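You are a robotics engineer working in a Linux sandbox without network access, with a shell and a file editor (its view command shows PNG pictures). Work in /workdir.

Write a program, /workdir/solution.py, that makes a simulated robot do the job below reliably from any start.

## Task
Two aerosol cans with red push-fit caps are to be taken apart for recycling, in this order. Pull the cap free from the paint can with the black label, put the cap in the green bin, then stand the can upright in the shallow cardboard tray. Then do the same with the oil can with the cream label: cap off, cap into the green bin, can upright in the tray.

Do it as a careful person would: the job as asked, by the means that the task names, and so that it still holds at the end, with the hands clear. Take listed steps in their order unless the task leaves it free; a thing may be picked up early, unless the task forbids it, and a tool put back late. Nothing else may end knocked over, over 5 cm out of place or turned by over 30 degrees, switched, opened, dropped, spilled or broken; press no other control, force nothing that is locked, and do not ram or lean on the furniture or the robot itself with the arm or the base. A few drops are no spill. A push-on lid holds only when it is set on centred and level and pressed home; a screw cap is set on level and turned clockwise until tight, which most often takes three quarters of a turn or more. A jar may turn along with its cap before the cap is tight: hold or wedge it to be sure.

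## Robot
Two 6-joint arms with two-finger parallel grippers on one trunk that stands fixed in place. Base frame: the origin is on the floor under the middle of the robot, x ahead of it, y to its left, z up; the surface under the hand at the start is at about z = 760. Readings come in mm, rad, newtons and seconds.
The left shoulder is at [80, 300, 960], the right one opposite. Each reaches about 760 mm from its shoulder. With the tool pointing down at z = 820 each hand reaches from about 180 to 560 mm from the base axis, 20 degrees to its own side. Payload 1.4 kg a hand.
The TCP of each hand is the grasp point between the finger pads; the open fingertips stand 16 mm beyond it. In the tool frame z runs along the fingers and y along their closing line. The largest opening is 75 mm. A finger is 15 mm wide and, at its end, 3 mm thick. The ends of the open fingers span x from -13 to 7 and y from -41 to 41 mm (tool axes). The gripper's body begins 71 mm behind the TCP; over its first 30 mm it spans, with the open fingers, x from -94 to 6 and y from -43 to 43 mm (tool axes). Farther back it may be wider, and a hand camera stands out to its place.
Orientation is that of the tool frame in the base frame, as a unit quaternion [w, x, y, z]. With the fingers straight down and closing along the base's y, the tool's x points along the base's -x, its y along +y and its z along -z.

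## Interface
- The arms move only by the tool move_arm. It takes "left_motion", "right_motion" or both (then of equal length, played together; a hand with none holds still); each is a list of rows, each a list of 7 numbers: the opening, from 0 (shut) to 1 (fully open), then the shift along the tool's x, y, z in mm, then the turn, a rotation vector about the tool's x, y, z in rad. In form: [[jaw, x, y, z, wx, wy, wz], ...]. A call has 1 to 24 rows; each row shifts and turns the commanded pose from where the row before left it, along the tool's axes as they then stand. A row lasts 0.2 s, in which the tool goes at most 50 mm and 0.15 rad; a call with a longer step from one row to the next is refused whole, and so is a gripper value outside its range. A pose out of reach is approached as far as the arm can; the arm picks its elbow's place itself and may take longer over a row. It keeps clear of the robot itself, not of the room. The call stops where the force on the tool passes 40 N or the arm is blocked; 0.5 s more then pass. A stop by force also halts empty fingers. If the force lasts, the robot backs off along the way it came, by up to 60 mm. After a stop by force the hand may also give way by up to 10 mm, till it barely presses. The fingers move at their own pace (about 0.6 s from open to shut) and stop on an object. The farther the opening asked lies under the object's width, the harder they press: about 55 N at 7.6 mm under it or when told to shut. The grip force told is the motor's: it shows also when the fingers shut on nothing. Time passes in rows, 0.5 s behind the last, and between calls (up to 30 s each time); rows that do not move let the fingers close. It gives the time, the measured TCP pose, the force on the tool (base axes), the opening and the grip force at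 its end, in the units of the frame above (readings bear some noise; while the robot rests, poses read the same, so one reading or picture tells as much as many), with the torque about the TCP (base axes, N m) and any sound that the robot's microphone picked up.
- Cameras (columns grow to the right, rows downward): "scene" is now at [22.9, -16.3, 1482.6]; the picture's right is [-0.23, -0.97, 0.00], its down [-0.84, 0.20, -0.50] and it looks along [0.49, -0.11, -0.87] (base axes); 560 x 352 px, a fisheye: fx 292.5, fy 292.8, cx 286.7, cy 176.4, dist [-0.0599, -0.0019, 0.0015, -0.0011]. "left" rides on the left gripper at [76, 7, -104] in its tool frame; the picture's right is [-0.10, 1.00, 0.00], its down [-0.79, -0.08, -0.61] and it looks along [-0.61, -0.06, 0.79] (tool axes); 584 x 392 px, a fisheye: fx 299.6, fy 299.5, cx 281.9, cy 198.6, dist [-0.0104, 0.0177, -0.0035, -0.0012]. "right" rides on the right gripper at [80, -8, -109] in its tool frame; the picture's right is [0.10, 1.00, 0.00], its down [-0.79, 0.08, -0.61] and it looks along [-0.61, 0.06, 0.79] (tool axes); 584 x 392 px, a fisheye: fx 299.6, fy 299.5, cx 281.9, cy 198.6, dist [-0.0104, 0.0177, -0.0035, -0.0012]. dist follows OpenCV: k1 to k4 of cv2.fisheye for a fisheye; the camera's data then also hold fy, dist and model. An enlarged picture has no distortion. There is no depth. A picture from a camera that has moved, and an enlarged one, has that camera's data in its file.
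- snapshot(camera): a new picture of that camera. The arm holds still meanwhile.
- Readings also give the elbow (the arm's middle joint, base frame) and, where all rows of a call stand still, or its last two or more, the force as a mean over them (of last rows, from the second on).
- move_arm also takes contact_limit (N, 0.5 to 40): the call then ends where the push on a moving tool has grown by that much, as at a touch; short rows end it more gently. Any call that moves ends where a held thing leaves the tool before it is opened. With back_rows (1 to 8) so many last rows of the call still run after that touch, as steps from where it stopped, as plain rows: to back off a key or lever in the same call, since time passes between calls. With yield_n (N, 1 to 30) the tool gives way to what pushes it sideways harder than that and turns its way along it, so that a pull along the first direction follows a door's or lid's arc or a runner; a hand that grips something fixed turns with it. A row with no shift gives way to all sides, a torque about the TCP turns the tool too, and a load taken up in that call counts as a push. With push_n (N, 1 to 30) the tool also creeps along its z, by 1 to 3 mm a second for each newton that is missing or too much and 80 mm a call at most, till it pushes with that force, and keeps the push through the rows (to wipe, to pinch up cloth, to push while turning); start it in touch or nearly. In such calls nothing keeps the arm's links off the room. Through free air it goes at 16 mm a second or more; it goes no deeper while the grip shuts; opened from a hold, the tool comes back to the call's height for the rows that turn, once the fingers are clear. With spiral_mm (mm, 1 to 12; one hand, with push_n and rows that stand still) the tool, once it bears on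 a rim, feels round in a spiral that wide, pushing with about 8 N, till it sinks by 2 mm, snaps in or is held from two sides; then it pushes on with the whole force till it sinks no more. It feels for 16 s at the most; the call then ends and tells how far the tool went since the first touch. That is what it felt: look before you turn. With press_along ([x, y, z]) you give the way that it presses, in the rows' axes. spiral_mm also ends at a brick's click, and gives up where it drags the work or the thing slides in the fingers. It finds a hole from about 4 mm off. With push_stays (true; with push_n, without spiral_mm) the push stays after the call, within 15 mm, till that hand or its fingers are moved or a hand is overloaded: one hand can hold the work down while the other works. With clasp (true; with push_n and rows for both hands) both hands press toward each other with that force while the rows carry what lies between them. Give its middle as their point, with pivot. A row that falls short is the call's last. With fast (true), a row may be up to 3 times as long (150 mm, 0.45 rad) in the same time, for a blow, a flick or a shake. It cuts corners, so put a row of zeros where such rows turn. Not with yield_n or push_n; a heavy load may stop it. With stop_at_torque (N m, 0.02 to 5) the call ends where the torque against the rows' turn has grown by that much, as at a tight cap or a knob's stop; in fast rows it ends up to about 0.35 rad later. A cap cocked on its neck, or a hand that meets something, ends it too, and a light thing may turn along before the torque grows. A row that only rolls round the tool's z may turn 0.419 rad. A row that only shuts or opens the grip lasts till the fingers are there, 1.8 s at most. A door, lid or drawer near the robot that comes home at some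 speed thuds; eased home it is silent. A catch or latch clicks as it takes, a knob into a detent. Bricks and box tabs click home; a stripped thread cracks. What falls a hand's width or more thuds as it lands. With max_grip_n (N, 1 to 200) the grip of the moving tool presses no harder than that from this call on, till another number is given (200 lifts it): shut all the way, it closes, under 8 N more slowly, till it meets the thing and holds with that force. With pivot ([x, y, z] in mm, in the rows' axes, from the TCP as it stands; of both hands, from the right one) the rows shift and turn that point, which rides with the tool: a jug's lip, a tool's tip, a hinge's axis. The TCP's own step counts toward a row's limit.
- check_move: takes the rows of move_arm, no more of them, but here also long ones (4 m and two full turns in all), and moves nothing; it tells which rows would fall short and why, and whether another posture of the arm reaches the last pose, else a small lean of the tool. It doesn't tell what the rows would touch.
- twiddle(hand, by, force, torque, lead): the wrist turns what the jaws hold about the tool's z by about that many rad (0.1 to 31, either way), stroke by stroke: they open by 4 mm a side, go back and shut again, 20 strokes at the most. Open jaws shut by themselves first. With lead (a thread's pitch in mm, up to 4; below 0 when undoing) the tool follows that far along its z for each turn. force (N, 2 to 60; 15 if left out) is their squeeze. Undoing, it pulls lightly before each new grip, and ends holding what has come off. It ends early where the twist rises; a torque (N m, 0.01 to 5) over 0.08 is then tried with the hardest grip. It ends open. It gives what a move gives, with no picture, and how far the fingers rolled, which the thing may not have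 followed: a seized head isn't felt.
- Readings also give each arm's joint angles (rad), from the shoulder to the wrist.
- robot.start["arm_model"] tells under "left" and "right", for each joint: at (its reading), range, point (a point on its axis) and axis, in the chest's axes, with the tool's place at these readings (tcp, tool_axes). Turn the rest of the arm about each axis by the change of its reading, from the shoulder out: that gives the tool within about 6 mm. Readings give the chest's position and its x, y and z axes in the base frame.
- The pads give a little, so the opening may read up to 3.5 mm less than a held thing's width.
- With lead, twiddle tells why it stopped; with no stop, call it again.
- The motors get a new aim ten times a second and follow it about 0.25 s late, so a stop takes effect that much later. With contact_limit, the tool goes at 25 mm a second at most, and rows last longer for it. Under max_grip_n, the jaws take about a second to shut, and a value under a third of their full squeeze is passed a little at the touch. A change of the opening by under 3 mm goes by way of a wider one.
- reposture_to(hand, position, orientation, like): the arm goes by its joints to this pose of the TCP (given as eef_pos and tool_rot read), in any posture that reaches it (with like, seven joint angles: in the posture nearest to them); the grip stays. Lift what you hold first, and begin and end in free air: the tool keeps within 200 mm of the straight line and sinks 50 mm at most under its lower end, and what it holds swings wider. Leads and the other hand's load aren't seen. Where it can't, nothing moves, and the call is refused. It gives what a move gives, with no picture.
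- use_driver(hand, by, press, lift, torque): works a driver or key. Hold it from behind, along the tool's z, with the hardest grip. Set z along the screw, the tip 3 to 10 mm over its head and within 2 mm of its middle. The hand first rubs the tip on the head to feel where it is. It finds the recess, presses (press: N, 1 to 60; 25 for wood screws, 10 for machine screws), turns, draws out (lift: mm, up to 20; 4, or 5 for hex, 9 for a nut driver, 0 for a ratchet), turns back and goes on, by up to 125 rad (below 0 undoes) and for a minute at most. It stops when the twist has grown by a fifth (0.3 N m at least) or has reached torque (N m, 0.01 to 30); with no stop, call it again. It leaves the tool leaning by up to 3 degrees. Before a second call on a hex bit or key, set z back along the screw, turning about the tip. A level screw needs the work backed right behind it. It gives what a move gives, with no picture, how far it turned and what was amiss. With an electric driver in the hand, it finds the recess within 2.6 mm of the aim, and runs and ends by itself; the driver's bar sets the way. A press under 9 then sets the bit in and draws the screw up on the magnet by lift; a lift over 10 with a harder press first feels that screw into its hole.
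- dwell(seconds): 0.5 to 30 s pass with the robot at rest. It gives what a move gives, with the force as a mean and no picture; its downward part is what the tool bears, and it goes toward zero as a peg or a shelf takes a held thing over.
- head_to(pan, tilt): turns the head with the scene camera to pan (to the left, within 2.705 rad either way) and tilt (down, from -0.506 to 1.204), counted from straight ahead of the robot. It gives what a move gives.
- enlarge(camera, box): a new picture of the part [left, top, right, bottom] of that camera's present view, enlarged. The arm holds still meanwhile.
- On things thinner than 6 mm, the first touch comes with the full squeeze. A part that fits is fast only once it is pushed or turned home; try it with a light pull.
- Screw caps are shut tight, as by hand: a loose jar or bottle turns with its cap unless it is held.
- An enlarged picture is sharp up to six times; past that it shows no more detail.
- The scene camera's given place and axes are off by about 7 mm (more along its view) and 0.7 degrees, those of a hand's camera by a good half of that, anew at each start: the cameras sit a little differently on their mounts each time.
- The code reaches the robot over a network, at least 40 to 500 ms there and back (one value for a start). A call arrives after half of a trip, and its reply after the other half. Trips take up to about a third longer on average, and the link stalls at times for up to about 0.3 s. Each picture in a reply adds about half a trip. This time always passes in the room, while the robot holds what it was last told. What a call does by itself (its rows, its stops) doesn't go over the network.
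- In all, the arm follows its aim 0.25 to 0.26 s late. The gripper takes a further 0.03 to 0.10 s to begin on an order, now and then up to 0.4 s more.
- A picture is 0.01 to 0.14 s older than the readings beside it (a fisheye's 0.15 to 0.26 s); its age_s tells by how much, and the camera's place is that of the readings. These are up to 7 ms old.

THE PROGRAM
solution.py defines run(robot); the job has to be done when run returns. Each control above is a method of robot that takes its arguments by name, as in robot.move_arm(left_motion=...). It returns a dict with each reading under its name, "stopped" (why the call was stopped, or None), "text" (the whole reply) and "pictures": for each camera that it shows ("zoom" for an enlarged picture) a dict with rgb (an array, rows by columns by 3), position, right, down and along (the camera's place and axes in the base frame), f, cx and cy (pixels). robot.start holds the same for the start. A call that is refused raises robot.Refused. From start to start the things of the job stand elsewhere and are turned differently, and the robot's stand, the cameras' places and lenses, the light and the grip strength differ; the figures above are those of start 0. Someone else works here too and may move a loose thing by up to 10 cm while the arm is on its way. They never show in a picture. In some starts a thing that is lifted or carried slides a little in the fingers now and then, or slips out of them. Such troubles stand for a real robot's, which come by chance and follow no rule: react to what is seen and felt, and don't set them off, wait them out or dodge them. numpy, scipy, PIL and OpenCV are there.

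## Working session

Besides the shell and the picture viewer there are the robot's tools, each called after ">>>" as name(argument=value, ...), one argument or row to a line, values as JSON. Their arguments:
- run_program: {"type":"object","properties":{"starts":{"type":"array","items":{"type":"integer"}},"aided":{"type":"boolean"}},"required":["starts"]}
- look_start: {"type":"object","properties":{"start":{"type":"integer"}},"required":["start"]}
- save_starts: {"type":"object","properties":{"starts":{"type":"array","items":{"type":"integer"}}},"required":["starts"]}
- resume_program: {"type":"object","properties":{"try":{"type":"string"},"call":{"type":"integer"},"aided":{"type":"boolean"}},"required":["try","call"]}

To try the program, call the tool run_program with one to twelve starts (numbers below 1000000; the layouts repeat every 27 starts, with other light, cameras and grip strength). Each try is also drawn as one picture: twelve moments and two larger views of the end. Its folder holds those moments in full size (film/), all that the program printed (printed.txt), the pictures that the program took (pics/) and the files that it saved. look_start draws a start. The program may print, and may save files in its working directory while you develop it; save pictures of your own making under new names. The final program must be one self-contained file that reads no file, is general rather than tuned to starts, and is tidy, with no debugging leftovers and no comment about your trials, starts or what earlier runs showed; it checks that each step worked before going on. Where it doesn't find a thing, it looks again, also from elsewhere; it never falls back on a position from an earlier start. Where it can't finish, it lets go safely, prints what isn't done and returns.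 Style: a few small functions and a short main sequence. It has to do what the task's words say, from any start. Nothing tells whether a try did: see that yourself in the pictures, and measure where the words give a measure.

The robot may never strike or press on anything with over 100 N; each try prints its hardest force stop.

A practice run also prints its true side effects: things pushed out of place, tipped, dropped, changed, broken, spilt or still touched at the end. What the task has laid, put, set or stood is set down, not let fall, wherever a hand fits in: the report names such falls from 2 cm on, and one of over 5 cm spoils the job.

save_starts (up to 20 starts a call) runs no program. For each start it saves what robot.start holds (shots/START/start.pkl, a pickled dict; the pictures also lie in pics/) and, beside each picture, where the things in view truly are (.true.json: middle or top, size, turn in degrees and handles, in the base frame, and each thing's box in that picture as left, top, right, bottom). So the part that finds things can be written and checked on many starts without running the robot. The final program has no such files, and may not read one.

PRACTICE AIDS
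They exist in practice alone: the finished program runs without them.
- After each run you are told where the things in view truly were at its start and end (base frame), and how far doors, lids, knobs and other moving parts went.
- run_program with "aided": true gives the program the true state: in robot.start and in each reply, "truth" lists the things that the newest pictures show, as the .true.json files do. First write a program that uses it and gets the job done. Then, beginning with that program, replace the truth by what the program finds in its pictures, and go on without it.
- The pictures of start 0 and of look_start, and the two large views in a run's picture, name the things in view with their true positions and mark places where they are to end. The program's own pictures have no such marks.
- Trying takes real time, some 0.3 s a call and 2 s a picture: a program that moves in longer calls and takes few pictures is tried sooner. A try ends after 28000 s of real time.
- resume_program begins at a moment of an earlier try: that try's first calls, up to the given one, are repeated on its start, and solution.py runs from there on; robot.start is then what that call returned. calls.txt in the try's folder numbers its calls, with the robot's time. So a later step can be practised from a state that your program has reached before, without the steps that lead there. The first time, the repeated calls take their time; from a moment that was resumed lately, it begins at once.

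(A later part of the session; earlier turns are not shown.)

```bash
cd /workdir; sed -n 880,1230p solution.py
```

```text
            score, _, numbers = fit(picture, "dark", finger_outline, lambda x, y, z: self.tool @ shift(-x, -y, -z),
                                    scatter(0, [3.5, 2.5, 4], 600), 1.5)
            if score > max(self.lens_score, 0.4):
                self.lens_shift, self.lens_score = numbers, score
        picture["position"] = picture["position"] + self.tool[:3, :3] @ self.lens_shift
        finger = np.vstack([FINGER_EDGE, [[7, 26, -64], [7, 0, -64]]]) + [0, self.opening / 2, 0]
        for side in (1, -1):
            hide(picture, carry(self.tool, finger * [1, side, 1]))
        hide(picture, carry(self.tool, vec(*grid([7, -60], np.linspace(-62, 62, 7), [-57, -100]))))
        return picture


class Cell:
    """The robot and all that it knows of its surroundings."""

    def __init__(self, robot):
        self.robot = robot
        self.arms = [Arm(self, hand) for hand in SIDE]
        self.bin = Box("green bin", (235, 150, 125), front=65, floor=4, green=True)
        self.tray = Box("tray", (385, 385, 72), front=72, floor=7, green=False)
        self.jobs = [(Thing("paint can", "capped", 147, 199, True), Thing("paint can's cap", "cap", 46, 51, True)),
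                     (Thing("oil can", "capped", 130, 176, False), Thing("oil can's cap", "cap", 41, 46, True))]
        self.table, self.scene_shift, self.setbacks = None, np.zeros(3), 0

    def call(self, control, **arguments):
        """Uses a control that gives readings, and notices a load that is gone."""
        try:
            reply = getattr(self.robot, control)(**arguments)
        except self.robot.Refused as refusal:
            raise Trouble(f"{control} was refused: {refusal}") from refusal
        for arm in self.arms:
            arm.read(reply)
        for arm in self.arms:
            if arm.load and arm.opening < 35:
                thing, arm.load, arm.grip, arm.command = arm.load, None, None, arm.tool
                raise Trouble(f"the {thing.name} slipped out of the {arm.hand} hand")
        return reply

    def snapshot(self, camera, box=None):
        """A new picture, or an enlarged part of one."""
        reply = self.robot.enlarge(camera=camera, box=box) if box else self.robot.snapshot(camera=camera)
        picture = dict(reply["pictures"]["zoom" if box else camera])
        picture.setdefault("fy", picture["f"])
        picture["position"] = np.array(picture["position"]) + (self.scene_shift if camera == "scene" else 0)
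        picture["hidden"] = np.zeros(picture["rgb"].shape[:2], np.float32)
        return picture

    def recentre(self, offset):
        """Moves the scene camera, and all that it has found, to agree with a hand's camera."""
        self.scene_shift[:2] += offset
        for thing in (self.bin, self.tray, *self.loose_things()):
            thing.pose = shift(*offset) @ thing.pose

    def other(self, arm):
        return self.arms[arm is self.arms[0]]

    def carriers(self, thing):
        return [arm for arm in self.arms if arm.load is thing]

    def loose_things(self):
        """The cans, and the caps that are off, unless a hand holds them."""
        things = [can for can, _ in self.jobs] + [cap for can, cap in self.jobs if can.kind == "bare"]
        return [thing for thing in things if not self.carriers(thing)]

    def at_home(self, thing):
        """Whether a cap is in the bin, or a bare can upright in the tray."""
        if thing.kind == "cap":
            return self.bin.depth(thing.middle()) > 0
        return thing.kind == "bare" and thing.upright() and self.tray.depth(thing.middle()) > 0

    def unfinished(self):
        return [(can, cap) for can, cap in self.jobs if not (can.done and cap.done)]

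    def solids(self, *but):
        """What stands on the table, but for some things and the insides of some boxes. While
        any of it is unseen, that is all of the room there."""
        things = [thing for thing in self.loose_things() if thing not in but]
        if any(thing.pose is None for thing in (self.bin, self.tray, *things)):
            return [Solid(shift(z=TABLE), (2000, 2000), 0, 200)]
        return [*self.bin.solids(hollow=self.bin in but), *self.tray.solids(hollow=self.tray in but),
                *[thing.solid() for thing in things]]

    def table_depth(self, points):
        """How far inside the table's edge points lie."""
        return -(points[..., :2] @ self.table[:, :2].T + self.table[:, 2]).max(-1)


# ---------------------------------------------------------------- looking

PARKED = np.array([1.55, 200, 270, 2.3, 0, 0])
SPREAD = np.array([1.85, 400, 250, 2.4, 0, 0])
REACHING = np.array([0.0, 380, 270, 2.1, 0, 0])
VIEWS = [(PARKED, 0.0), (SPREAD, 0.6), (SPREAD, -0.6), (REACHING, 0.7), (REACHING, -0.7)]  # the arms, the head's pan
SEEN = {"capped": 0.42, "bare": 0.33, "cap": 0.45}  # the least scores of a fit
NARROW_DOUBT, WIDE_DOUBT = 4.0, 16.0


def find_table(cell, picture):
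    """Finds the table's edge, once."""
    brown = patches(picture, "brown", 5000)
    if cell.table is None and brown:
        cell.table = ConvexHull(on_level(picture, brown[0], TABLE)[:, :2]).equations
    return cell.table is not None


def box_seeds(cell, picture, box):
    """Sets of places and yaws at which to seek a box: round the green patches, or all over the table."""
    if box.green:
        points = [on_level(picture, patch, TABLE + 70) for patch in patches(picture, "green", 300)[:2]]
        points, depth, period, doubt, count = np.vstack([np.zeros((0, 3)), *points]), 0, 2 * np.pi, 0.2, 500
    else:
        points = vec(*grid(np.arange(0, 1200, 6), np.arange(-900, 900, 6)), TABLE)
        depth, period, doubt, count = 120, np.pi / 2, 0.06, 3000
    points = points[cell.table_depth(points) > depth]
    return [np.c_[points[rng.integers(len(points), size=count), :2], rng.normal(yaw, doubt, count)]
            for yaw in np.arange(8) * period / 8 if len(points)]


def fit_box(picture, box, seeds, blur):
    """Fits a box, which may seem higher or lower than it stands; returns score and pose."""
    def place(x, y, yaw, z):
        return shift(z=z) @ standing(x, y, yaw)

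    seeds = np.c_[seeds, rng.normal(0, 2 if box.green else 12, len(seeds))]
    score, _, numbers = fit(picture, "green" if box.green else "dark", box.outline, place, seeds, blur)
    return score, standing(*numbers[:3])


def find_box(cell, picture, box, anywhere):
    """Finds a box at or near its last place, or else anywhere. What was put into it goes along."""
    if box is cell.tray and cell.bin.pose is not None:
        picture = without(picture, cell.bin.solids(hollow=False))
    score, least = 0, 0.55 if box.green else 0.27
    if box.pose is not None:
        last = [*box.pose[:2, 3], np.arctan2(box.pose[1, 0], box.pose[0, 0])]
        same = fit_box(picture, box, scatter(last, [12, 12, 0.04]), 2.5)
        moved = fit_box(picture, box, scatter(last, [60, 60, 0.15], 6000), 3)
        score, pose = moved if moved[0] > max(same[0], least) + 0.06 else same
    if score < least and anywhere:
        fits = [fit_box(picture, box, seeds, 4) for seeds in box_seeds(cell, picture, box)]
        score, pose = best_fit([(0, None), *fits])
    if score >= least:
        for thing in cell.loose_things():
            if thing.done and box.depth(thing.middle()) > 0:
                thing.pose = shift(*(pose - box.pose)[:3, 3]) @ thing.pose
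        box.pose = pose
    return score >= least


def label_fits(picture, thing, pose):
    """Whether the thing is red where it should be: one can is so under its rim, one at its foot."""
    eye = carry(inverse(pose), picture["position"][None])[0]
    angle, level = grid(np.arctan2(eye[1], eye[0]) + np.linspace(-0.8, 0.8, 7), [-4, 0, 4])
    points = carry(pose @ shift(z=[thing.rim - 12, 10]), vec(RADIUS * np.cos(angle), RADIUS * np.sin(angle), level))
    high, low = sample(tint(picture, "red"), project(picture, points)).mean(1) > 0.4
    return high == thing.banded and not (high and low and thing.kind != "cap")


def refit(picture, thing, pose, height, doubt):
    """Fits a thing near a pose, letting it lean about a point of its axis; returns score and pose."""
    def place(x, y, z, about_x, about_y):
        return pose @ shift(x, y, z) @ tip(vec(0, 0, height), about_x, about_y)

    spread = doubt * np.array([1, 1, 0.75, 0.008, 0.008])
    fits = [fit(picture, "red", thing.outline, place, scatter(0, spread, 4000), blur + doubt / 8) for blur in (1, 2.5)]
    return best_fit(fits)[:2]


def past_walls(cell, picture, spot):
    """A picture without the boxes' walls that stand between its camera and a spot on the table."""
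    ends = np.array([picture["position"], vec(*spot[:2], TABLE)])
    walls = [wall for box in (cell.bin, cell.tray) if box.pose is not None for wall in box.solids(hollow=True)]
    between = [wall for wall in walls if carry(inverse(wall.pose), ends)[:, np.argmin(wall.half)].prod() < 0]
    return without(picture, between)


def confirmed(cell, picture, thing, pose):
    """Whether a thing shows at a pose also in an enlarged picture, and no other thing is there."""
    middle = carry(pose, vec([0], 0, thing.height / 2))
    others = [other for other in cell.loose_things() if other.done and other is not thing]
    if any(norm(other.middle() - middle[0]) < 50 for other in others):
        return False
    corner = np.clip(project(picture, middle)[0] - 70, 0, np.array(picture["hidden"].shape[::-1]) - 140).astype(int)
    close = past_walls(cell, scene_picture(cell, [*corner.tolist(), *(corner + 140).tolist()]), middle[0])
    score, seen = refit(close, thing, pose, thing.height / 2, NARROW_DOUBT)
    return score > SEEN[thing.kind] and label_fits(close, thing, seen)


def find_thing(cell, picture, thing, anywhere):
    """Finds a thing as it last stood; with anywhere, also standing or lying at any red patch."""
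    searches = []
    if thing.pose is not None:
        searches.append((standing, scatter(thing.pose[:2, 3], [40, 40] if anywhere else [10, 10], 600)))
    for patch in patches(picture, "red") if anywhere else []:
        red_at = 25 if thing.kind == "cap" else thing.rim if thing.banded or thing.kind == "capped" else 15
        upright, flat = on_level(picture, patch, TABLE + red_at), on_level(picture, patch, TABLE + RADIUS)
        if len(upright) and cell.table_depth(upright.mean(0)) > -40:
            searches.append((standing, scatter(upright.mean(0)[:2], [30, 30], 600)))
        if len(flat) and cell.table_depth(flat.mean(0)) > -40 and thing.pose is not None:
            searches.append((thing.lying, scatter([*flat.mean(0)[:2], 0], [thing.rim / 3, thing.rim / 3, 3], 4000)))
    fits = [fit(past_walls(cell, picture, seeds.mean(0)), "red", thing.outline, place, seeds, 2.5)
            for place, seeds in searches]
    for score, pose, _ in sorted(fits, key=lambda found: -found[0])[:4]:
        if score > 0.7 * SEEN[thing.kind] and confirmed(cell, picture, thing, pose):
            thing.pose = pose
            thing.done = cell.at_home(thing)
            hide(picture, carry(pose, thing.hull()))
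            return True
    return False


def scene_picture(cell, box=None):
    """A picture of the scene camera, with the arms and their loads left out."""
    picture = cell.snapshot("scene", box)
    for arm in cell.arms:
        posture = posture_of(arm.hand, arm.tool)
        balls, shoulder = arm_balls(arm.hand, posture), pivots(arm.hand, posture)[2]
        centres = np.vstack([balls.centres, carry(shoulder, vec(0, 0, np.linspace(0, UPPER_ARM, 6)))])
        for centre, radius in zip(centres, np.r_[balls.radii + 8, [54] * 6]):
            hide(picture, centre + radius * aim(*grid(np.arange(12) * np.pi / 6, np.linspace(-1.3, 1.3, 6)))[:, :3, 2])
        if arm.load:
            hide(picture, carry(arm.load.pose, arm.load.hull()), rim=6)
    return picture


def look_round(cell, pan=0.0):
    """Turns the head toward the table and takes a picture."""
    cell.call("head_to", pan=pan, tilt=0.9)
    cell.call("dwell", seconds=0.5)
    return scene_picture(cell)


def park(arm, posture=PARKED):
    """Takes a hand out of the way, to a posture that is given for the left arm. With a load it
    goes only as far toward there as is safe for that."""
    goal = tool_at(arm.hand, posture * [SIDE[arm.hand], 1, 1, 1, 1, 1])
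    if arm.load:
        goal = plan_aside(arm.cell, arm, arm.cell.other(arm).solids(), goal)
    if norm(goal[:3, 3] - arm.tool[:3, 3]) > 30:
        arm.travel(goal)


def find_all(cell, picture, missing):
    """Seeks the missing boxes and things in a picture, and strikes out those that it finds."""
    clear_view = not any(arm.load for arm in cell.arms)
    for box in (cell.bin, cell.tray):
        if box in missing and find_box(cell, picture, box, anywhere=clear_view):
            missing.remove(box)
    for anywhere in (False, True):
        for thing in cell.loose_things():
            if thing not in missing:
                hide(picture, carry(thing.pose, thing.hull()))
            elif find_thing(cell, picture, thing, anywhere):
                missing.remove(thing)


def survey(cell):
    """Finds the boxes and the loose things, from as many views as it takes. An arm may hide
    what has been seen before and is not to be picked up next."""
    boxes = [cell.bin, cell.tray]
    missing = boxes + [thing for thing in cell.loose_things() if not (thing.kind == "cap" and thing.done)]
    for posture, pan in VIEWS:
        for arm in cell.arms:
            if not arm.load or (posture is not PARKED and arm.load is not cell.other(arm).load):
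                park(arm, posture)
        picture = look_round(cell, pan)
        if find_table(cell, picture):
            find_all(cell, picture, missing)
        due = (cell.unfinished() or [cell.loose_things()])[0]
        needed = [thing for thing in missing if thing.pose is None or thing in due]
        if not needed and not any(box in missing for box in boxes):
            return
    for can, cap in cell.jobs:
        if can in needed and can.kind == "capped" and can.pose is not None:
            can.lose_cap(cap)  # it may have come off in a fall
    if needed:
        raise Trouble("can't find the " + " or the ".join(thing.name for thing in needed))


def sight(arm, thing, pose, grip, doubt):
    """The pose of a thing that should be within doubt of a pose, as the hand's camera sees it."""
    picture, least = arm.look(), SEEN[thing.kind] * (0.82 if arm.cell.carriers(thing) else 1)
    for spread in (doubt, WIDE_DOUBT):
        score, seen = refit(picture, thing, pose, grip[2, 3], spread)
        if score >= least:
            return seen
    raise Trouble(f"the {thing.name} is not where it was")


def sight_bin(cell, arm):
    """Places the bin as a hand over it sees it; returns the move from where it seemed to be."""
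    def place(end, x, y, z, yaw, about_x, about_y):
        return tip(arm.tool[:3, 3], about_x, about_y) @ shift(x, y, z) @ cell.bin.pose @ turn("z", end + yaw)

    picture, seeds = arm.look(), scatter(0, [12, 12, 6, 0.04, 0.03, 0.03], 4000)
    hide(picture, carry(arm.load.pose, arm.load.hull()), rim=6)
    fits = [fit(picture, "green", cell.bin.outline, partial(place, end), seeds, 6) for end in (0, np.pi)]
    score, _, numbers = best_fit(fits)
    if score < 0.45 or norm(numbers[:2]) > 38 + 4 * cell.setbacks:
        raise Trouble("the bin is not where it was")
    seen = shift(*numbers[:3]) @ cell.bin.pose @ turn("z", numbers[3])
    moved = seen @ inverse(cell.bin.pose)
    cell.recentre(numbers[:2])
    cell.bin.pose = shift(z=-numbers[2]) @ seen
    return moved


def cap_between_fingers(arm, picture):
    points = carry(arm.tool, vec(0, [[-18], [0], [18]], [-14, -4]))
    return (sample(tint(picture, "red"), project(picture, points)) > 0.5).mean() > 0.4


def sight_cap(cell, picture, cap):
    """Finds a cap in the bin as the red there that no other cap accounts for."""
    points = on_level(picture, (tint(picture, "red") > 0.5) & (picture["hidden"] == 0), TABLE + 35)
    points = points[cell.bin.depth(points) > 0]
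    for _, each in cell.jobs:
        points = points[norm(points - each.middle()) > 45] if each.done else points
    if len(points) < 300:
        raise Trouble(f"the {cap.name} does not show in the bin")
    return standing(*np.median(points, 0)[:2])


# ---------------------------------------------------------------- the steps

def grasp(arm, thing, tool, grip):
    """Comes up to a thing, corrects the aim by the hand's camera and takes hold."""
    arm.travel(tool @ shift(z=-STAND_OFF))
    pose = sight(arm, thing, tool @ inverse(grip), grip, WIDE_DOUBT)
    drift = (pose @ grip - tool)[:2, 3] * (not arm.cell.carriers(thing))
    if norm(drift) > 38 + 4 * arm.cell.setbacks:
        raise Trouble(f"the {thing.name} is not where it seemed to be")
    for _ in range(3):
        arm.settle(pose @ grip @ shift(z=-45), within=(5, 2, 5))
        pose = sight(arm, thing, pose, grip, NARROW_DOUBT)
        if np.all(abs(inverse(arm.tool) @ pose @ grip)[:2, 3] < [10, 5]):
            break
    arm.settle(pose @ grip @ shift(z=-22), within=(5, 1.2, 5))
    arm.settle(pose @ grip)
    if norm((pose @ grip - arm.tool)[:3, 3]) > 13:
        arm.cell.recentre(drift)
        raise Trouble(f"the {arm.hand} hand can't get to the {thing.name}")
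    arm.take(thing, grip)


def weigh(cell, arm):
    """Checks that a can which one hand holds by its cap does hang from that."""
    for can, cap in cell.jobs:
        if cell.carriers(can) == [arm] and arm.grip[2, 3] > can.rim and arm.too_light():
            arm.keep_cap(cap)
            raise Trouble(f"the {can.name} has parted from its cap")
```

```bash
cd /workdir; sed -n 1230,1513p solution.py; cat dev/dbg.py
```

```text
            raise Trouble(f"the {can.name} has parted from its cap")


def bin_ease(cell, arm):
    """How well an arm reaches into the bin, from 0 to 1."""
    cap = cell.jobs[0][1]
    return np.clip(plan_bin(cell, arm, replace(cap), shift(z=cap.height / 2) @ aim(0, 0.7))[1] / 0.25, 0, 1)


def tray_ease(cell, arm, can):
    """For each way to grip a bare can, how well an arm then reaches into the tray, from 0 to 1."""
    return np.clip(plan_tray(cell, arm, can, grips(replace(can, kind="bare", pose=np.eye(4))))[1] / 0.6, 0, 1)


def onward_ease(cell, arm, thing):
    """For each way to grip a thing, how well an arm can then do what is to be done with it. A
    fallen can is best gripped so that it can be stood up at once, or else squarely in the middle.
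    The flattest grips on a cap are for a can that stands too far out for the others."""
    ways = grips(thing)
    if thing.kind == "cap":
        return np.full(len(ways), bin_ease(cell, arm))
    if not thing.upright():
        return 2 * np.eye(len(ways))[0] + 2 - 2 * abs(ways[:, 2, 2]) - abs(ways[:, 2, 3] / thing.rim - 0.6)
    if thing.kind == "bare":
        return tray_ease(cell, arm, thing)
    meetings = np.array([plan_meeting(cell, arm, thing, way, FOOT_GRIP)[0] for way in ways])
    flatness = np.maximum(ways[:, 2, 2] + 0.34, 0)
    return bin_ease(cell, arm) + 0.5 * tray_ease(cell, arm, thing).max() + 0.6 * np.maximum(meetings, 1.5) - flatness


def pick_up(cell, thing, arms, give=0):
    """Lifts a thing with the free hand that suits it and its goal best. In a tight spot the hand
    goes closer by other things, by some give. After setbacks the choice of the grip varies, so as
    not to repeat what failed."""
    ways, plans = grips(thing), []
    solids = [replace(solid, radius=solid.radius - give) for solid in cell.solids(thing, cell.tray)]
    for arm in arms:
        tools, eases = reach(arm, thing.pose, ways, solids)
        if not arm.load and eases.max() > 0:
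            near = 1 - norm(thing.middle() - MOUNT[arm.hand][:3, 3]) / 1000
            onward = onward_ease(cell, arm, thing)[:, None]
            merits = (eases > 0) * (6 * np.minimum(eases, 0.3) + eases + near + 2 * onward)
            best = best_index(merits * rng.uniform(1, 1 + 0.03 * cell.setbacks, merits.shape))
            plans.append((merits[best], arm, tools[best], ways[best[0]]))
    if not plans and give < 12:
        return pick_up(cell, thing, arms, give + 6)
    if not plans:
        raise Trouble(f"no free hand can grip the {thing.name}")
    _, arm, tool, grip = max(plans, key=lambda plan: plan[0])
    make_room(cell, arm, tool @ shift(z=[0, -STAND_OFF]))
    grasp(arm, thing, tool, grip)
    arm.glide([shift(z=OVER_TABLE) @ arm.tool], 20.0)
    weigh(cell, arm)
    return arm


def join_hands(cell, carrier, ways, worths=0.0):
    """Brings the carrier's load to the other hand, which grips it in the best of some ways."""
    taker = cell.other(carrier)
    merits, helds, takens = zip(*[plan_meeting(cell, carrier, carrier.load, carrier.grip, way) for way in ways])
    if max(merits) <= 0:
        raise Trouble(f"the hands can't meet at the {carrier.load.name}")
    best = np.argmax((np.array(merits) > 0) * (np.array(merits) + worths))
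    park(taker)
    carrier.travel(helds[best])
    grasp(taker, carrier.load, carrier.tool @ inverse(helds[best]) @ takens[best], ways[best])


def pull_cap(cell, can, cap):
    """Pulls the cap along the can's axis, and rocks it more and more till it comes."""
    holder, puller = sorted(cell.arms, key=lambda arm: arm.grip[2, 3])
    neck, start = holder.tool @ inverse(holder.grip) @ shift(z=can.rim), puller.tool
    apart, pulling = norm((puller.tool - holder.tool)[:3, 3]), braced(puller.hand, start, PULL)
    for step in range(10):
        rock = turn("x", 0.035 * step * (-1) ** step)
        puller.steer([neck @ shift(z=30 + 4 * step) @ rock @ inverse(neck) @ pulling], 15.0)
        if norm((puller.tool - holder.tool)[:3, 3]) > apart + 30:
            puller.keep_cap(cap)
            return puller.glide([neck @ shift(z=85) @ inverse(neck) @ start])
    raise Trouble(f"the {can.name}'s cap does not come off")


def hand_over(cell, giver):
    """The other hand takes a bare can by its top, and the giver lets go of its foot."""
    can, taker = giver.load, cell.other(giver)
    if not taker.load:
        join_hands(cell, giver, grips(can), tray_ease(cell, taker, can))
    level = giver.tool
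    taker.glide([taker.tool])
    giver.steer([level])
    giver.let_go()
    giver.glide([giver.tool @ shift(z=-40), level @ shift(z=-STAND_OFF)])
    return taker


def set_down(arm, goal):
    """Lowers the load toward a tool pose till something bears it, and lets go."""
    heights = [np.inf, arm.tool[2, 3] - goal[2, 3]]
    for _ in range(20):
        arm.nudge(shift(z=heights[-1] - np.clip(heights[-1] - 15, 7, 30)) @ goal)
        heights.append(arm.tool[2, 3] - goal[2, 3])
        pressing = arm.tool[2, 3] - arm.command[2, 3]
        if pressing > (3 if heights[-3] - heights[-1] < 5 else 17) or heights[-1] < -30:
            break
    if not -30 < heights[-1] < 38:
        raise Trouble(f"the {arm.load.name} did not come to rest where it should")
    arm.steer([shift(z=-3) @ arm.tool])
    arm.let_go()


def stand(arm, goal):
    """Stands the load down from above a tool pose and draws the hand back."""
    set_down(arm, goal)
    arm.glide([arm.tool @ shift(z=-STAND_OFF)])


def make_room(cell, arm, tools):
    """Gets the other arm out of the way of these tool poses."""
    other, balls = cell.other(arm), arm_balls(arm.hand, posture_of(arm.hand, tools))
    if other.load:
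        busy = Balls(balls.centres.reshape(-1, 3), np.tile(balls.radii, len(tools)))
        other.travel(plan_aside(cell, other, [busy], other.tool))
    else:
        park(other)


def put_aside(cell, arm, taker):
    """Sets the arm's load down on the table, where the taker can reach it."""
    thing, goal = arm.load, plan_relay(cell, arm, taker)
    make_room(cell, arm, shift(z=[0, OVER_TABLE]) @ goal)
    arm.travel(shift(z=OVER_TABLE) @ goal)
    stand(arm, goal)
    if thing.kind == "cap":
        thing.pose = standing(*thing.pose[:2, 3])


def empty_hands(cell):
    """Stands whatever the hands hold on the table."""
    for arm in cell.arms:
        if arm.load and not arm.holds_foot() and len(cell.carriers(arm.load)) < 2:
            put_aside(cell, arm, cell.other(arm) if arm.load.kind == "cap" else arm)
    for arm in cell.arms:
        if arm.holds_foot():
            put_aside(cell, hand_over(cell, arm), cell.other(arm))


def relay(cell, arm, taker):
    """Passes the arm's load to the taker by way of the table."""
    thing = arm.load
    put_aside(cell, arm, taker)
    empty_hands(cell)
    pick_up(cell, thing, [taker])


def put_in_bin(cell, arm, goal):
    """Sets the held cap on the bin's floor and checks that it is there. If it has caught between
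    the open fingers, they grip it again."""
    cap, grip = arm.load, arm.grip
    make_room(cell, arm, shift(z=[0, OVER_BIN, OVER_BIN + 50]) @ goal)
    arm.travel(shift(z=OVER_BIN) @ goal)
    goal = sight_bin(cell, arm) @ goal
    arm.settle(shift(z=OVER_BIN) @ goal, within=(6, 3, 6))
    set_down(arm, goal)
    arm.nudge(shift(z=OVER_BIN) @ goal)
    picture = arm.look()
    if cap_between_fingers(arm, picture):
        arm.take(cap, grip)
    else:
        cap.pose, cap.done = sight_cap(cell, picture, cap), True


def uncap(cell, can, cap):
    """Takes the cap off, after passing the can on if only the other hand reaches the bin."""
    arm = (cell.carriers(can) or [pick_up(cell, can, cell.arms)])[0]
    other = cell.other(arm)
    if not other.load and not arm.holds_foot():
        if arm.grip[2, 3] < can.rim:
            return relay(cell, arm, arm)
        if bin_ease(cell, arm) < 0.3 and bin_ease(cell, other) > 0.5:
            return relay(cell, arm, other)
    if not other.load:
        join_hands(cell, arm, grips(can) if arm.holds_foot() else [FOOT_GRIP])
    return pull_cap(cell, can, cap)


def bin_cap(cell, cap):
    """Takes a cap that is off to the bin, or to the hand that reaches the bin."""
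    if not cell.carriers(cap):
        if not any(bin_ease(cell, arm) > 0.3 for arm in cell.arms if not arm.load):
            empty_hands(cell)
        pick_up(cell, cap, cell.arms)
    arm, = cell.carriers(cap)
    goal, easy = plan_bin(cell, arm, cap, arm.grip)
    if easy > 0:
        put_in_bin(cell, arm, goal)
    else:
        relay(cell, arm, cell.other(arm))


def stand_in_tray(cell, can):
    """Takes a bare can to the tray, or to the hand that reaches the tray."""
    arms = cell.carriers(can) or [pick_up(cell, can, cell.arms)]
    arm = min(arms, key=lambda each: each.grip[2, 3])
    if arm.holds_foot():
        arm = hand_over(cell, arm)
    park(cell.other(arm))
    (goal,), (easy,) = plan_tray(cell, arm, can, arm.grip[None])
    if easy < 0.25 * tray_ease(cell, cell.other(arm), can).max():
        relay(cell, arm, cell.other(arm))
    elif easy > 0:
        arm.travel(shift(z=OVER_TRAY) @ goal)
        planned, seen = cell.tray.pose, find_box(cell, look_round(cell), cell.tray, anywhere=False)
        drift = (cell.tray.pose - planned)[:3, 3]
        if not seen or norm(drift) > 20:
            raise Trouble("the tray is not where it was")
        stand(arm, shift(*drift / 2) @ goal)
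        can.done = True
    else:
        relay(cell, arm, arm)


def recycle(cell, can, cap):
    """Takes one can through its steps, from wherever it has got to."""
    for _ in range(12):
        if can.kind == "bare" and not cap.done:
            bin_cap(cell, cap)
        elif not can.upright():
            arm = (cell.carriers(can) or [pick_up(cell, can, cell.arms)])[0]
            put_aside(cell, arm, arm)
        elif can.kind == "capped":
            uncap(cell, can, cap)
        elif not can.done:
            stand_in_tray(cell, can)


def withdraw(cell, arm):
    """Draws a hand up or back, whichever way is clearest; an empty one opens first."""
    if arm.jaw < 1 and not arm.load:
        arm.let_go()
    ups, backs, leans = grid([0, 50, 110], [0, 50, 100], [0, -0.2, -0.4])
    shares = np.linspace(0.25, 1, 4)[:, None]
    tools = shift(z=shares * ups) @ arm.tool @ shift(z=-shares * backs) @ turn("y", shares ** 2 * leans)
    postures, other, load = posture_of(arm.hand, tools), cell.other(arm).solids(), arm.load_points()
    gaps = clearance(arm.hand, postures, [*cell.solids(cell.bin, cell.tray), *other], load)
    gaps[-1] = clearance(arm.hand, postures[-1], [*cell.solids(), *other], load)
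    strain = -np.minimum(slack(postures).min(0), 0)
    merits = np.minimum(gaps, 40).mean(0) - (ups + backs) / 50 + 30 * leans - 300 * strain
    arm.glide(tools[:, merits.argmax()])


def take_stock(cell):
    """Draws the hands back, unless both hold the same can, and looks at the scene anew."""
    cell.call("dwell", seconds=1.0)
    for arm in cell.arms:
        if not arm.load or len(cell.carriers(arm.load)) < 2:
            withdraw(cell, arm)
            weigh(cell, arm)
    survey(cell)


def give_up(cell):
    """Puts down what the hands hold and tells what is not done."""
    for _ in range(3):
        try:
            empty_hands(cell)
        except Trouble as trouble:
            print(trouble)
    undone = [f"the {thing.name} is not in the {box.name}" for job in cell.jobs
              for thing, box in zip(job, (cell.tray, cell.bin)) if not thing.done]
    print("Not done:", ", ".join(undone) or "the cans could not be checked in the tray")


def run(robot):
    cell = Cell(robot)
    for _ in range(12):
        try:
            take_stock(cell)
            if not cell.unfinished():
                return print("Both caps are in the bin and both cans stand in the tray.")
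            recycle(cell, *cell.unfinished()[0])
        except Trouble as trouble:
            print(trouble)
            cell.setbacks += 1
    return give_up(cell)


# ================================================================ debugging only
import pickle, time, traceback
np.set_printoptions(precision=1, suppress=True, linewidth=200)
_out, _fits, _state = open("out.txt", "w"), [], {}
def log(*a):
    _print(f"{_state.get('clock', 0):6.1f}", *a, file=_out, flush=True)
def _short(a):
    if isinstance(a, Arm): return a.hand
    if isinstance(a, (Thing, Box)): return a.name
    if isinstance(a, np.ndarray) and a.shape == (4, 4): return f"{a[:3, 3].round()}p{np.degrees(np.arcsin(np.clip(-a[2, 2], -1, 1))):.0f}"
    return ""
def _wrap(name):
    inner = globals()[name]
    def outer(*a, **k):
        log(name, *filter(None, map(_short, a)))
        return inner(*a, **k)
    globals()[name] = outer
for _name in "survey grasp pull_cap hand_over set_down put_aside put_in_bin stand withdraw".split(): _wrap(_name)
_call = Cell.call
def _logged_call(self, control, **k):
    robot = self.robot
    class Spy:
        Refused = robot.Refused
        def __getattr__(s, n):
            def f(**kk):
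                r = getattr(robot, n)(**kk); _state["clock"] = r["clock"]; _state["reply"] = r; return r
            return f
    self.robot = Spy()
    try:
        return _call(self, control, **k)
    finally:
        self.robot = robot
        r = _state["reply"]
        extra = [l for l in r["text"].split("\n") if l.strip() and not l.startswith(("left", "right", "chest", "head", "clock", "stops so far", "picture")) or "out of reach" in l]
        for arm in self.arms:
            rows = k.get(arm.hand + "_motion")
            if rows:
                rot = np.degrees(Rotation.from_matrix(arm.command[:3, :3] @ arm.tool[:3, :3].T).as_rotvec())
                log("   mv", arm.hand[0], len(rows), arm.tool[:3, 3], "off", (arm.command - arm.tool)[:3, 3], rot, "F", np.array(r[arm.hand + "_force"]).round(), "op", arm.opening)
        if extra: log("   TEXT", extra)
Cell.call = _logged_call
_snapshot = Cell.snapshot
def _logged_snapshot(self, camera, box=None):
    robot = self.robot
    class Spy:
        def snapshot(s, **k):
            r = robot.snapshot(**k); _state["truth"] = r.get("truth"); return r
        def enlarge(s, **k): return robot.enlarge(**k)
    self.robot = Spy()
    try: picture = _snapshot(self, camera, box)
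    finally: self.robot = robot
    picture.update(truth=_state["truth"], camera="zoom" if box else camera, clock=_state.get("clock"), tools={a.hand: a.tool for a in self.arms}, fits=[])
    _fits.append(picture)
    return picture
Cell.snapshot = _logged_snapshot
_fit = fit
def fit(picture, colour, outline, place, seeds, blur):
    score, pose, numbers = _fit(picture, colour, outline, place, seeds, blur)
    who = getattr(outline, "__self__", None)
    name = f"{who.name}/{getattr(who, 'kind', '')}" if who else "fingers"
    o = outline(picture["position"], pose[None])
    picture["fits"].append(dict(name=name, score=score, pose=pose, numbers=numbers, hidden=picture["hidden"] > 0, start=place(*seeds.mean(0)[:, None])[0],
                                uv=project(picture, o[0])[0][abs(o[2][0]).sum(-1) > 0]))
    if picture["camera"] != "scene" or score > 0.15:
        log("  fit", len(_fits) - 1, picture["camera"], name, f"{score:.2f}", np.where(abs(seeds.std(0)) < 1, np.degrees(numbers), numbers))
    return score, pose, numbers
_light = Arm.too_light
def _logged_light(self):
    axis = pivots(self.hand, posture_of(self.hand, self.tool))[0][:3, 1]
    commands = np.array([self.command, braced(self.hand, self.tool, CAN_WEIGHT)])
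    log("  WEIGH", np.degrees(Rotation.from_matrix((self.tool @ inverse(commands))[:, :3, :3]).as_rotvec() @ axis))
    return _light(self)
Arm.too_light = _logged_light
_print = print
def print(*a):
    log("PRINT", *a); _print(*a)
_run = run
def run(robot):
    t0 = time.process_time()
    try: _run(robot)
    except Exception: log(traceback.format_exc()); _print("CRASH", traceback.format_exc()[-100:])
    finally:
        for p in _fits:
            p["jpg"] = cv2.imencode(".jpg", p.pop("rgb"), [1, 96, cv2.IMWRITE_JPEG_SAMPLING_FACTOR, 0x111111])[1]
            p["hidden"] = np.packbits(p["hidden"] > 0)
            for f in p["fits"]: f["hidden"] = np.packbits(f["hidden"])
        pickle.dump(_fits, open("log.pkl", "wb")); log("cpu", time.process_time() - t0)
```

>>> run_program(
  starts=[3256,3258,3260,3263,3265,3241,3242,3246,3248,3254,3257,3259],
  aided=false,
)

```text
start 3256: the program ran to its end; ended at 496 s after 217 calls; force stops 0; side effects: none; picture: runs/044_start3256/film.png
truly, at the start (base frame, mm): spray can middle [337.0, -168.0, 849.0], turned 146.0 degrees; lid middle [337.0, -168.0, 933.0], turned 146.0 degrees; bin green top [533.0, 41.0, 764.0], turned 125.0 degrees; small cardboard tray middle [771.0, -204.0, 796.0], turned -139.0 degrees; penetrating oil can middle [779.0, 334.0, 841.0], turned 131.0 degrees; lid middle [779.0, 334.0, 913.0], turned 131.0 degrees; parts bin middle [533.0, 41.0, 822.0], turned 125.0 degrees
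truly, at the end (base frame, mm): spray can middle [673.0, -242.0, 853.0], turned 111.0 degrees; lid middle [465.0, 6.0, 790.0], turned 146.0 degrees; bin green top [536.0, 42.0, 764.0], turned 125.0 degrees; small cardboard tray middle [772.0, -204.0, 796.0], turned -139.0 degrees; penetrating oil can middle [668.0, -117.0, 845.0], turned -42.0 degrees; lid middle [557.0, 68.0, 797.0], turned 20.0 degrees
Both caps are in the bin and both cans stand in the tray.

start 3258: the program ran to its end; ended at 456 s after 179 calls; force stops 0; side effects: none; picture: runs/044_start3258/film.png
truly, at the start (base frame, mm): spray can middle [437.0, -199.0, 849.0], turned -3.0 degrees; lid middle [437.0, -199.0, 933.0], turned -3.0 degrees; bin green top [450.0, -11.0, 764.0], turned 0.0 degrees; small cardboard tray middle [740.0, -11.0, 796.0], turned -90.0 degrees; penetrating oil can middle [435.0, 201.0, 841.0], turned -151.0 degrees; lid middle [435.0, 201.0, 913.0], turned -151.0 degrees; parts bin middle [450.0, -11.0, 822.0], turned 0.0 degrees
truly, at the end (base frame, mm): spray can middle [638.0, -110.0, 853.0], turned -9.0 degrees; lid middle [426.0, 50.0, 805.0], turned -9.0 degrees; bin green top [453.0, -4.0, 764.0], turned -1.0 degrees; small cardboard tray middle [740.0, -11.0, 796.0], turned -90.0 degrees; penetrating oil can middle [678.0, 114.0, 845.0], turned -170.0 degrees; lid middle [417.0, -41.0, 787.0], turned -130.0 degrees
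Both caps are in the bin and both cans stand in the tray.

start 3260: the program ran to its end; ended at 458 s after 187 calls; force stops 0; side effects: none; picture: runs/044_start3260/film.png
truly, at the start (base frame, mm): spray can middle [359.0, -81.0, 849.0], turned -94.0 degrees; lid middle [359.0, -81.0, 933.0], turned -94.0 degrees; small cardboard tray middle [777.0, 27.0, 796.0], turned -164.0 degrees; penetrating oil can middle [466.0, 378.0, 841.0], turned -65.0 degrees; parts bin middle [450.0, 97.0, 822.0], turned 0.0 degrees
truly, at the end (base frame, mm): spray can middle [675.0, -113.0, 853.0], turned -151.0 degrees; lid middle [414.0, 173.0, 790.0], turned -142.0 degrees; small cardboard tray middle [777.0, 27.0, 796.0], turned -164.0 degrees; penetrating oil can middle [670.0, 132.0, 845.0], turned -116.0 degrees; lid middle [415.0, 79.0, 787.0], turned -82.0 degrees
Both caps are in the bin and both cans stand in the tray.

start 3263: the program ran to its end; ended at 462 s after 192 calls; force stops 0; side effects: none; picture: runs/044_start3263/film.png
truly, at the start (base frame, mm): spray can middle [495.0, -218.0, 849.0], turned -154.0 degrees; lid middle [495.0, -218.0, 933.0], turned -154.0 degrees; bin green top [411.0, 52.0, 764.0], turned 14.0 degrees; small cardboard tray middle [794.0, 37.0, 796.0], turned 107.0 degrees; penetrating oil can middle [470.0, 238.0, 841.0], turned -105.0 degrees; lid middle [470.0, 238.0, 913.0], turned -105.0 degrees; parts bin middle [411.0, 52.0, 822.0], turned 14.0 degrees
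truly, at the end (base frame, mm): spray can middle [690.0, -122.0, 853.0], turned 156.0 degrees; lid middle [362.0, 101.0, 790.0], turned -155.0 degrees; bin green top [412.0, 53.0, 764.0], turned 14.0 degrees; small cardboard tray middle [794.0, 37.0, 796.0], turned 107.0 degrees; penetrating oil can middle [692.0, 142.0, 845.0], turned -73.0 degrees; lid middle [391.0, 18.0, 787.0], turned -29.0 degrees
Both caps are in the bin and both cans stand in the tray.

start 3265: the program ran to its end; ended at 839 s after 286 calls; force stops 0; side effects: lubricant can is still touched; picture: runs/044_start3265/film.png
truly, at the start (base frame, mm): spray can middle [480.0, -367.0, 849.0], turned -45.0 degrees; lid middle [480.0, -367.0, 933.0], turned -45.0 degrees; bin green top [443.0, -50.0, 764.0], turned 0.0 degrees; small cardboard tray middle [787.0, -52.0, 796.0], turned -24.0 degrees; penetrating oil can middle [556.0, 281.0, 841.0], turned 95.0 degrees; lid middle [556.0, 281.0, 913.0], turned 95.0 degrees; parts bin middle [443.0, -50.0, 822.0], turned 0.0 degrees
truly, at the end (base frame, mm): spray can middle [646.0, -104.0, 853.0], turned -7.0 degrees; lid middle [415.0, -108.0, 804.0], turned -33.0 degrees; bin green top [444.0, -50.0, 764.0], turned 0.0 degrees; small cardboard tray middle [787.0, -52.0, 796.0], turned -25.0 degrees; penetrating oil can middle [500.0, 161.0, 1091.0], turned 90.0 degrees; lid middle [407.0, -12.0, 787.0], turned 103.0 degrees; parts bin middle [444.0, -50.0, 822.0], turned 0.0 degrees
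the oil can is not where it was
the oil can is not where it was
the oil can is not where it was
the oil can is not where it was
the oil can is not where it was
the oil can is not where it was
the oil can is not where it was
the oil can is not where it was
the oil can is not where it was
the oil can is not where it was
the oil can is not where it was
the oil can is not where it was
the oil can is not where it was
the oil can is not where it was
Not done: the oil can is not in the tray

start 3241: the program ran to its end; ended at 508 s after 217 calls; force stops 0; side effects: none; picture: runs/044_start3241/film.png
truly, at the start (base frame, mm): spray can middle [233.0, -194.0, 849.0], turned -91.0 degrees; lid middle [233.0, -194.0, 933.0], turned -91.0 degrees; bin green top [412.0, -82.0, 764.0], turned 122.0 degrees; small cardboard tray middle [664.0, -359.0, 796.0], turned 67.0 degrees; penetrating oil can middle [663.0, 193.0, 841.0], turned -82.0 degrees; lid middle [663.0, 193.0, 913.0], turned -82.0 degrees; parts bin middle [412.0, -82.0, 822.0], turned 122.0 degrees
truly, at the end (base frame, mm): spray can middle [703.0, -491.0, 853.0], turned 170.0 degrees; lid middle [436.0, -29.0, 790.0], turned 127.0 degrees; small cardboard tray middle [664.0, -359.0, 796.0], turned 67.0 degrees; penetrating oil can middle [667.0, -362.0, 845.0], turned -88.0 degrees; lid middle [368.0, -73.0, 802.0], turned -137.0 degrees
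Both caps are in the bin and both cans stand in the tray.

start 3242: the program ran to its end; ended at 491 s after 208 calls; force stops 0; side effects: none; picture: runs/044_start3242/film.png
truly, at the start (base frame, mm): spray can middle [477.0, -221.0, 849.0], turned -6.0 degrees; lid middle [477.0, -221.0, 933.0], turned -6.0 degrees; bin green top [445.0, -50.0, 764.0], turned 0.0 degrees; small cardboard tray middle [819.0, -144.0, 796.0], turned -47.0 degrees; penetrating oil can middle [581.0, 230.0, 841.0], turned 51.0 degrees; lid middle [581.0, 230.0, 913.0], turned 51.0 degrees; parts bin middle [445.0, -50.0, 822.0], turned 0.0 degrees
truly, at the end (base frame, mm): spray can middle [673.0, -129.0, 853.0], turned 2.0 degrees; lid middle [446.0, -1.0, 796.0], turned -103.0 degrees; bin green top [447.0, -48.0, 764.0], turned 0.0 degrees; small cardboard tray middle [819.0, -144.0, 796.0], turned -47.0 degrees; penetrating oil can middle [757.0, -248.0, 845.0], turned 21.0 degrees; lid middle [417.0, -85.0, 803.0], turned 63.0 degrees
Both caps are in the bin and both cans stand in the tray.

start 3246: the program ran to its end; ended at 503 s after 216 calls; force stops 0; side effects: none; picture: runs/044_start3246/film.png
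truly, at the start (base frame, mm): spray can middle [481.0, -251.0, 849.0], turned 77.0 degrees; lid middle [481.0, -251.0, 933.0], turned 77.0 degrees; small cardboard tray middle [797.0, -221.0, 796.0], turned 98.0 degrees; penetrating oil can middle [589.0, 256.0, 841.0], turned 14.0 degrees; lid middle [589.0, 256.0, 913.0], turned 14.0 degrees; parts bin middle [463.0, -54.0, 822.0], turned 167.0 degrees
truly, at the end (base frame, mm): spray can middle [699.0, -337.0, 853.0], turned 50.0 degrees; lid middle [417.0, -96.0, 790.0], turned 70.0 degrees; bin green top [463.0, -54.0, 764.0], turned 167.0 degrees; small cardboard tray middle [797.0, -221.0, 796.0], turned 98.0 degrees; penetrating oil can middle [645.0, -222.0, 845.0], turned -60.0 degrees; lid middle [436.0, -10.0, 787.0], turned -3.0 degrees
Both caps are in the bin and both cans stand in the tray.

start 3248: the program ran to its end; ended at 470 s after 180 calls; force stops 0; side effects: none; picture: runs/044_start3248/film.png
truly, at the start (base frame, mm): spray can middle [308.0, -563.0, 849.0], turned -50.0 degrees; lid middle [308.0, -563.0, 933.0], turned -50.0 degrees; bin green top [369.0, -222.0, 764.0], turned 18.0 degrees; small cardboard tray middle [777.0, -393.0, 796.0], turned 87.0 degrees; penetrating oil can middle [458.0, 12.0, 841.0], turned -121.0 degrees; lid middle [458.0, 12.0, 913.0], turned -121.0 degrees; parts bin middle [369.0, -222.0, 822.0], turned 18.0 degrees
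truly, at the end (base frame, mm): spray can middle [665.0, -439.0, 853.0], turned -18.0 degrees; lid middle [361.0, -289.0, 790.0], turned 36.0 degrees; bin green top [369.0, -222.0, 764.0], turned 18.0 degrees; small cardboard tray middle [777.0, -393.0, 796.0], turned 87.0 degrees; penetrating oil can middle [663.0, -310.0, 845.0], turned -172.0 degrees; lid middle [327.0, -207.0, 787.0], turned -136.0 degrees
Both caps are in the bin and both cans stand in the tray.

start 3254: the program ran to its end; ended at 610 s after 226 calls; force stops 0; side effects: none; picture: runs/044_start3254/film.png
truly, at the start (base frame, mm): spray can middle [344.0, -201.0, 849.0], turned 155.0 degrees; lid middle [344.0, -201.0, 933.0], turned 155.0 degrees; bin green top [477.0, 78.0, 764.0], turned 123.0 degrees; small cardboard tray middle [749.0, -292.0, 796.0], turned 141.0 degrees; penetrating oil can middle [612.0, 214.0, 841.0], turned -71.0 degrees; lid middle [612.0, 214.0, 913.0], turned -71.0 degrees; parts bin middle [477.0, 78.0, 822.0], turned 123.0 degrees
truly, at the end (base frame, mm): spray can middle [639.0, -325.0, 853.0], turned 109.0 degrees; lid middle [472.0, 32.0, 790.0], turned -102.0 degrees; bin green top [477.0, 78.0, 764.0], turned 123.0 degrees; small cardboard tray middle [749.0, -292.0, 796.0], turned 141.0 degrees; penetrating oil can middle [681.0, -215.0, 845.0], turned 141.0 degrees; lid middle [505.0, 132.0, 803.0], turned -119.0 degrees
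the oil can slipped out of the left hand
Both caps are in the bin and both cans stand in the tray.

start 3257: the program ran to its end; ended at 491 s after 182 calls; force stops 0; side effects: none; picture: runs/044_start3257/film.png
truly, at the start (base frame, mm): spray can middle [570.0, -270.0, 849.0], turned -130.0 degrees; lid middle [570.0, -270.0, 933.0], turned -130.0 degrees; bin green top [401.0, -56.0, 764.0], turned 178.0 degrees; small cardboard tray middle [797.0, 54.0, 796.0], turned -162.0 degrees; penetrating oil can middle [356.0, 144.0, 841.0], turned -158.0 degrees; lid middle [356.0, 144.0, 913.0], turned -158.0 degrees; parts bin middle [401.0, -56.0, 822.0], turned 178.0 degrees
truly, at the end (base frame, mm): spray can middle [712.0, -87.0, 853.0], turned -131.0 degrees; lid middle [370.0, 11.0, 790.0], turned -147.0 degrees; bin green top [401.0, -56.0, 764.0], turned 178.0 degrees; small cardboard tray middle [797.0, 54.0, 796.0], turned -162.0 degrees; penetrating oil can middle [657.0, 126.0, 845.0], turned -120.0 degrees; lid middle [364.0, -85.0, 787.0], turned -108.0 degrees
Both caps are in the bin and both cans stand in the tray.

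start 3259: the program ran to its end; ended at 453 s after 182 calls; force stops 0; side effects: none; picture: runs/044_start3259/film.png
truly, at the start (base frame, mm): spray can middle [413.0, -241.0, 849.0], turned 28.0 degrees; lid middle [413.0, -241.0, 933.0], turned 28.0 degrees; small cardboard tray middle [790.0, 46.0, 796.0], turned -90.0 degrees; penetrating oil can middle [550.0, 218.0, 841.0], turned 0.0 degrees; lid middle [550.0, 218.0, 913.0], turned 0.0 degrees; parts bin middle [500.0, 46.0, 822.0], turned 0.0 degrees
truly, at the end (base frame, mm): spray can middle [653.0, -97.0, 853.0], turned -24.0 degrees; lid middle [472.0, 3.0, 790.0], turned 24.0 degrees; small cardboard tray middle [790.0, 46.0, 796.0], turned -90.0 degrees; penetrating oil can middle [672.0, 159.0, 845.0], turned 43.0 degrees; lid middle [465.0, 90.0, 787.0], turned 49.0 degrees
Both caps are in the bin and both cans stand in the tray.
```

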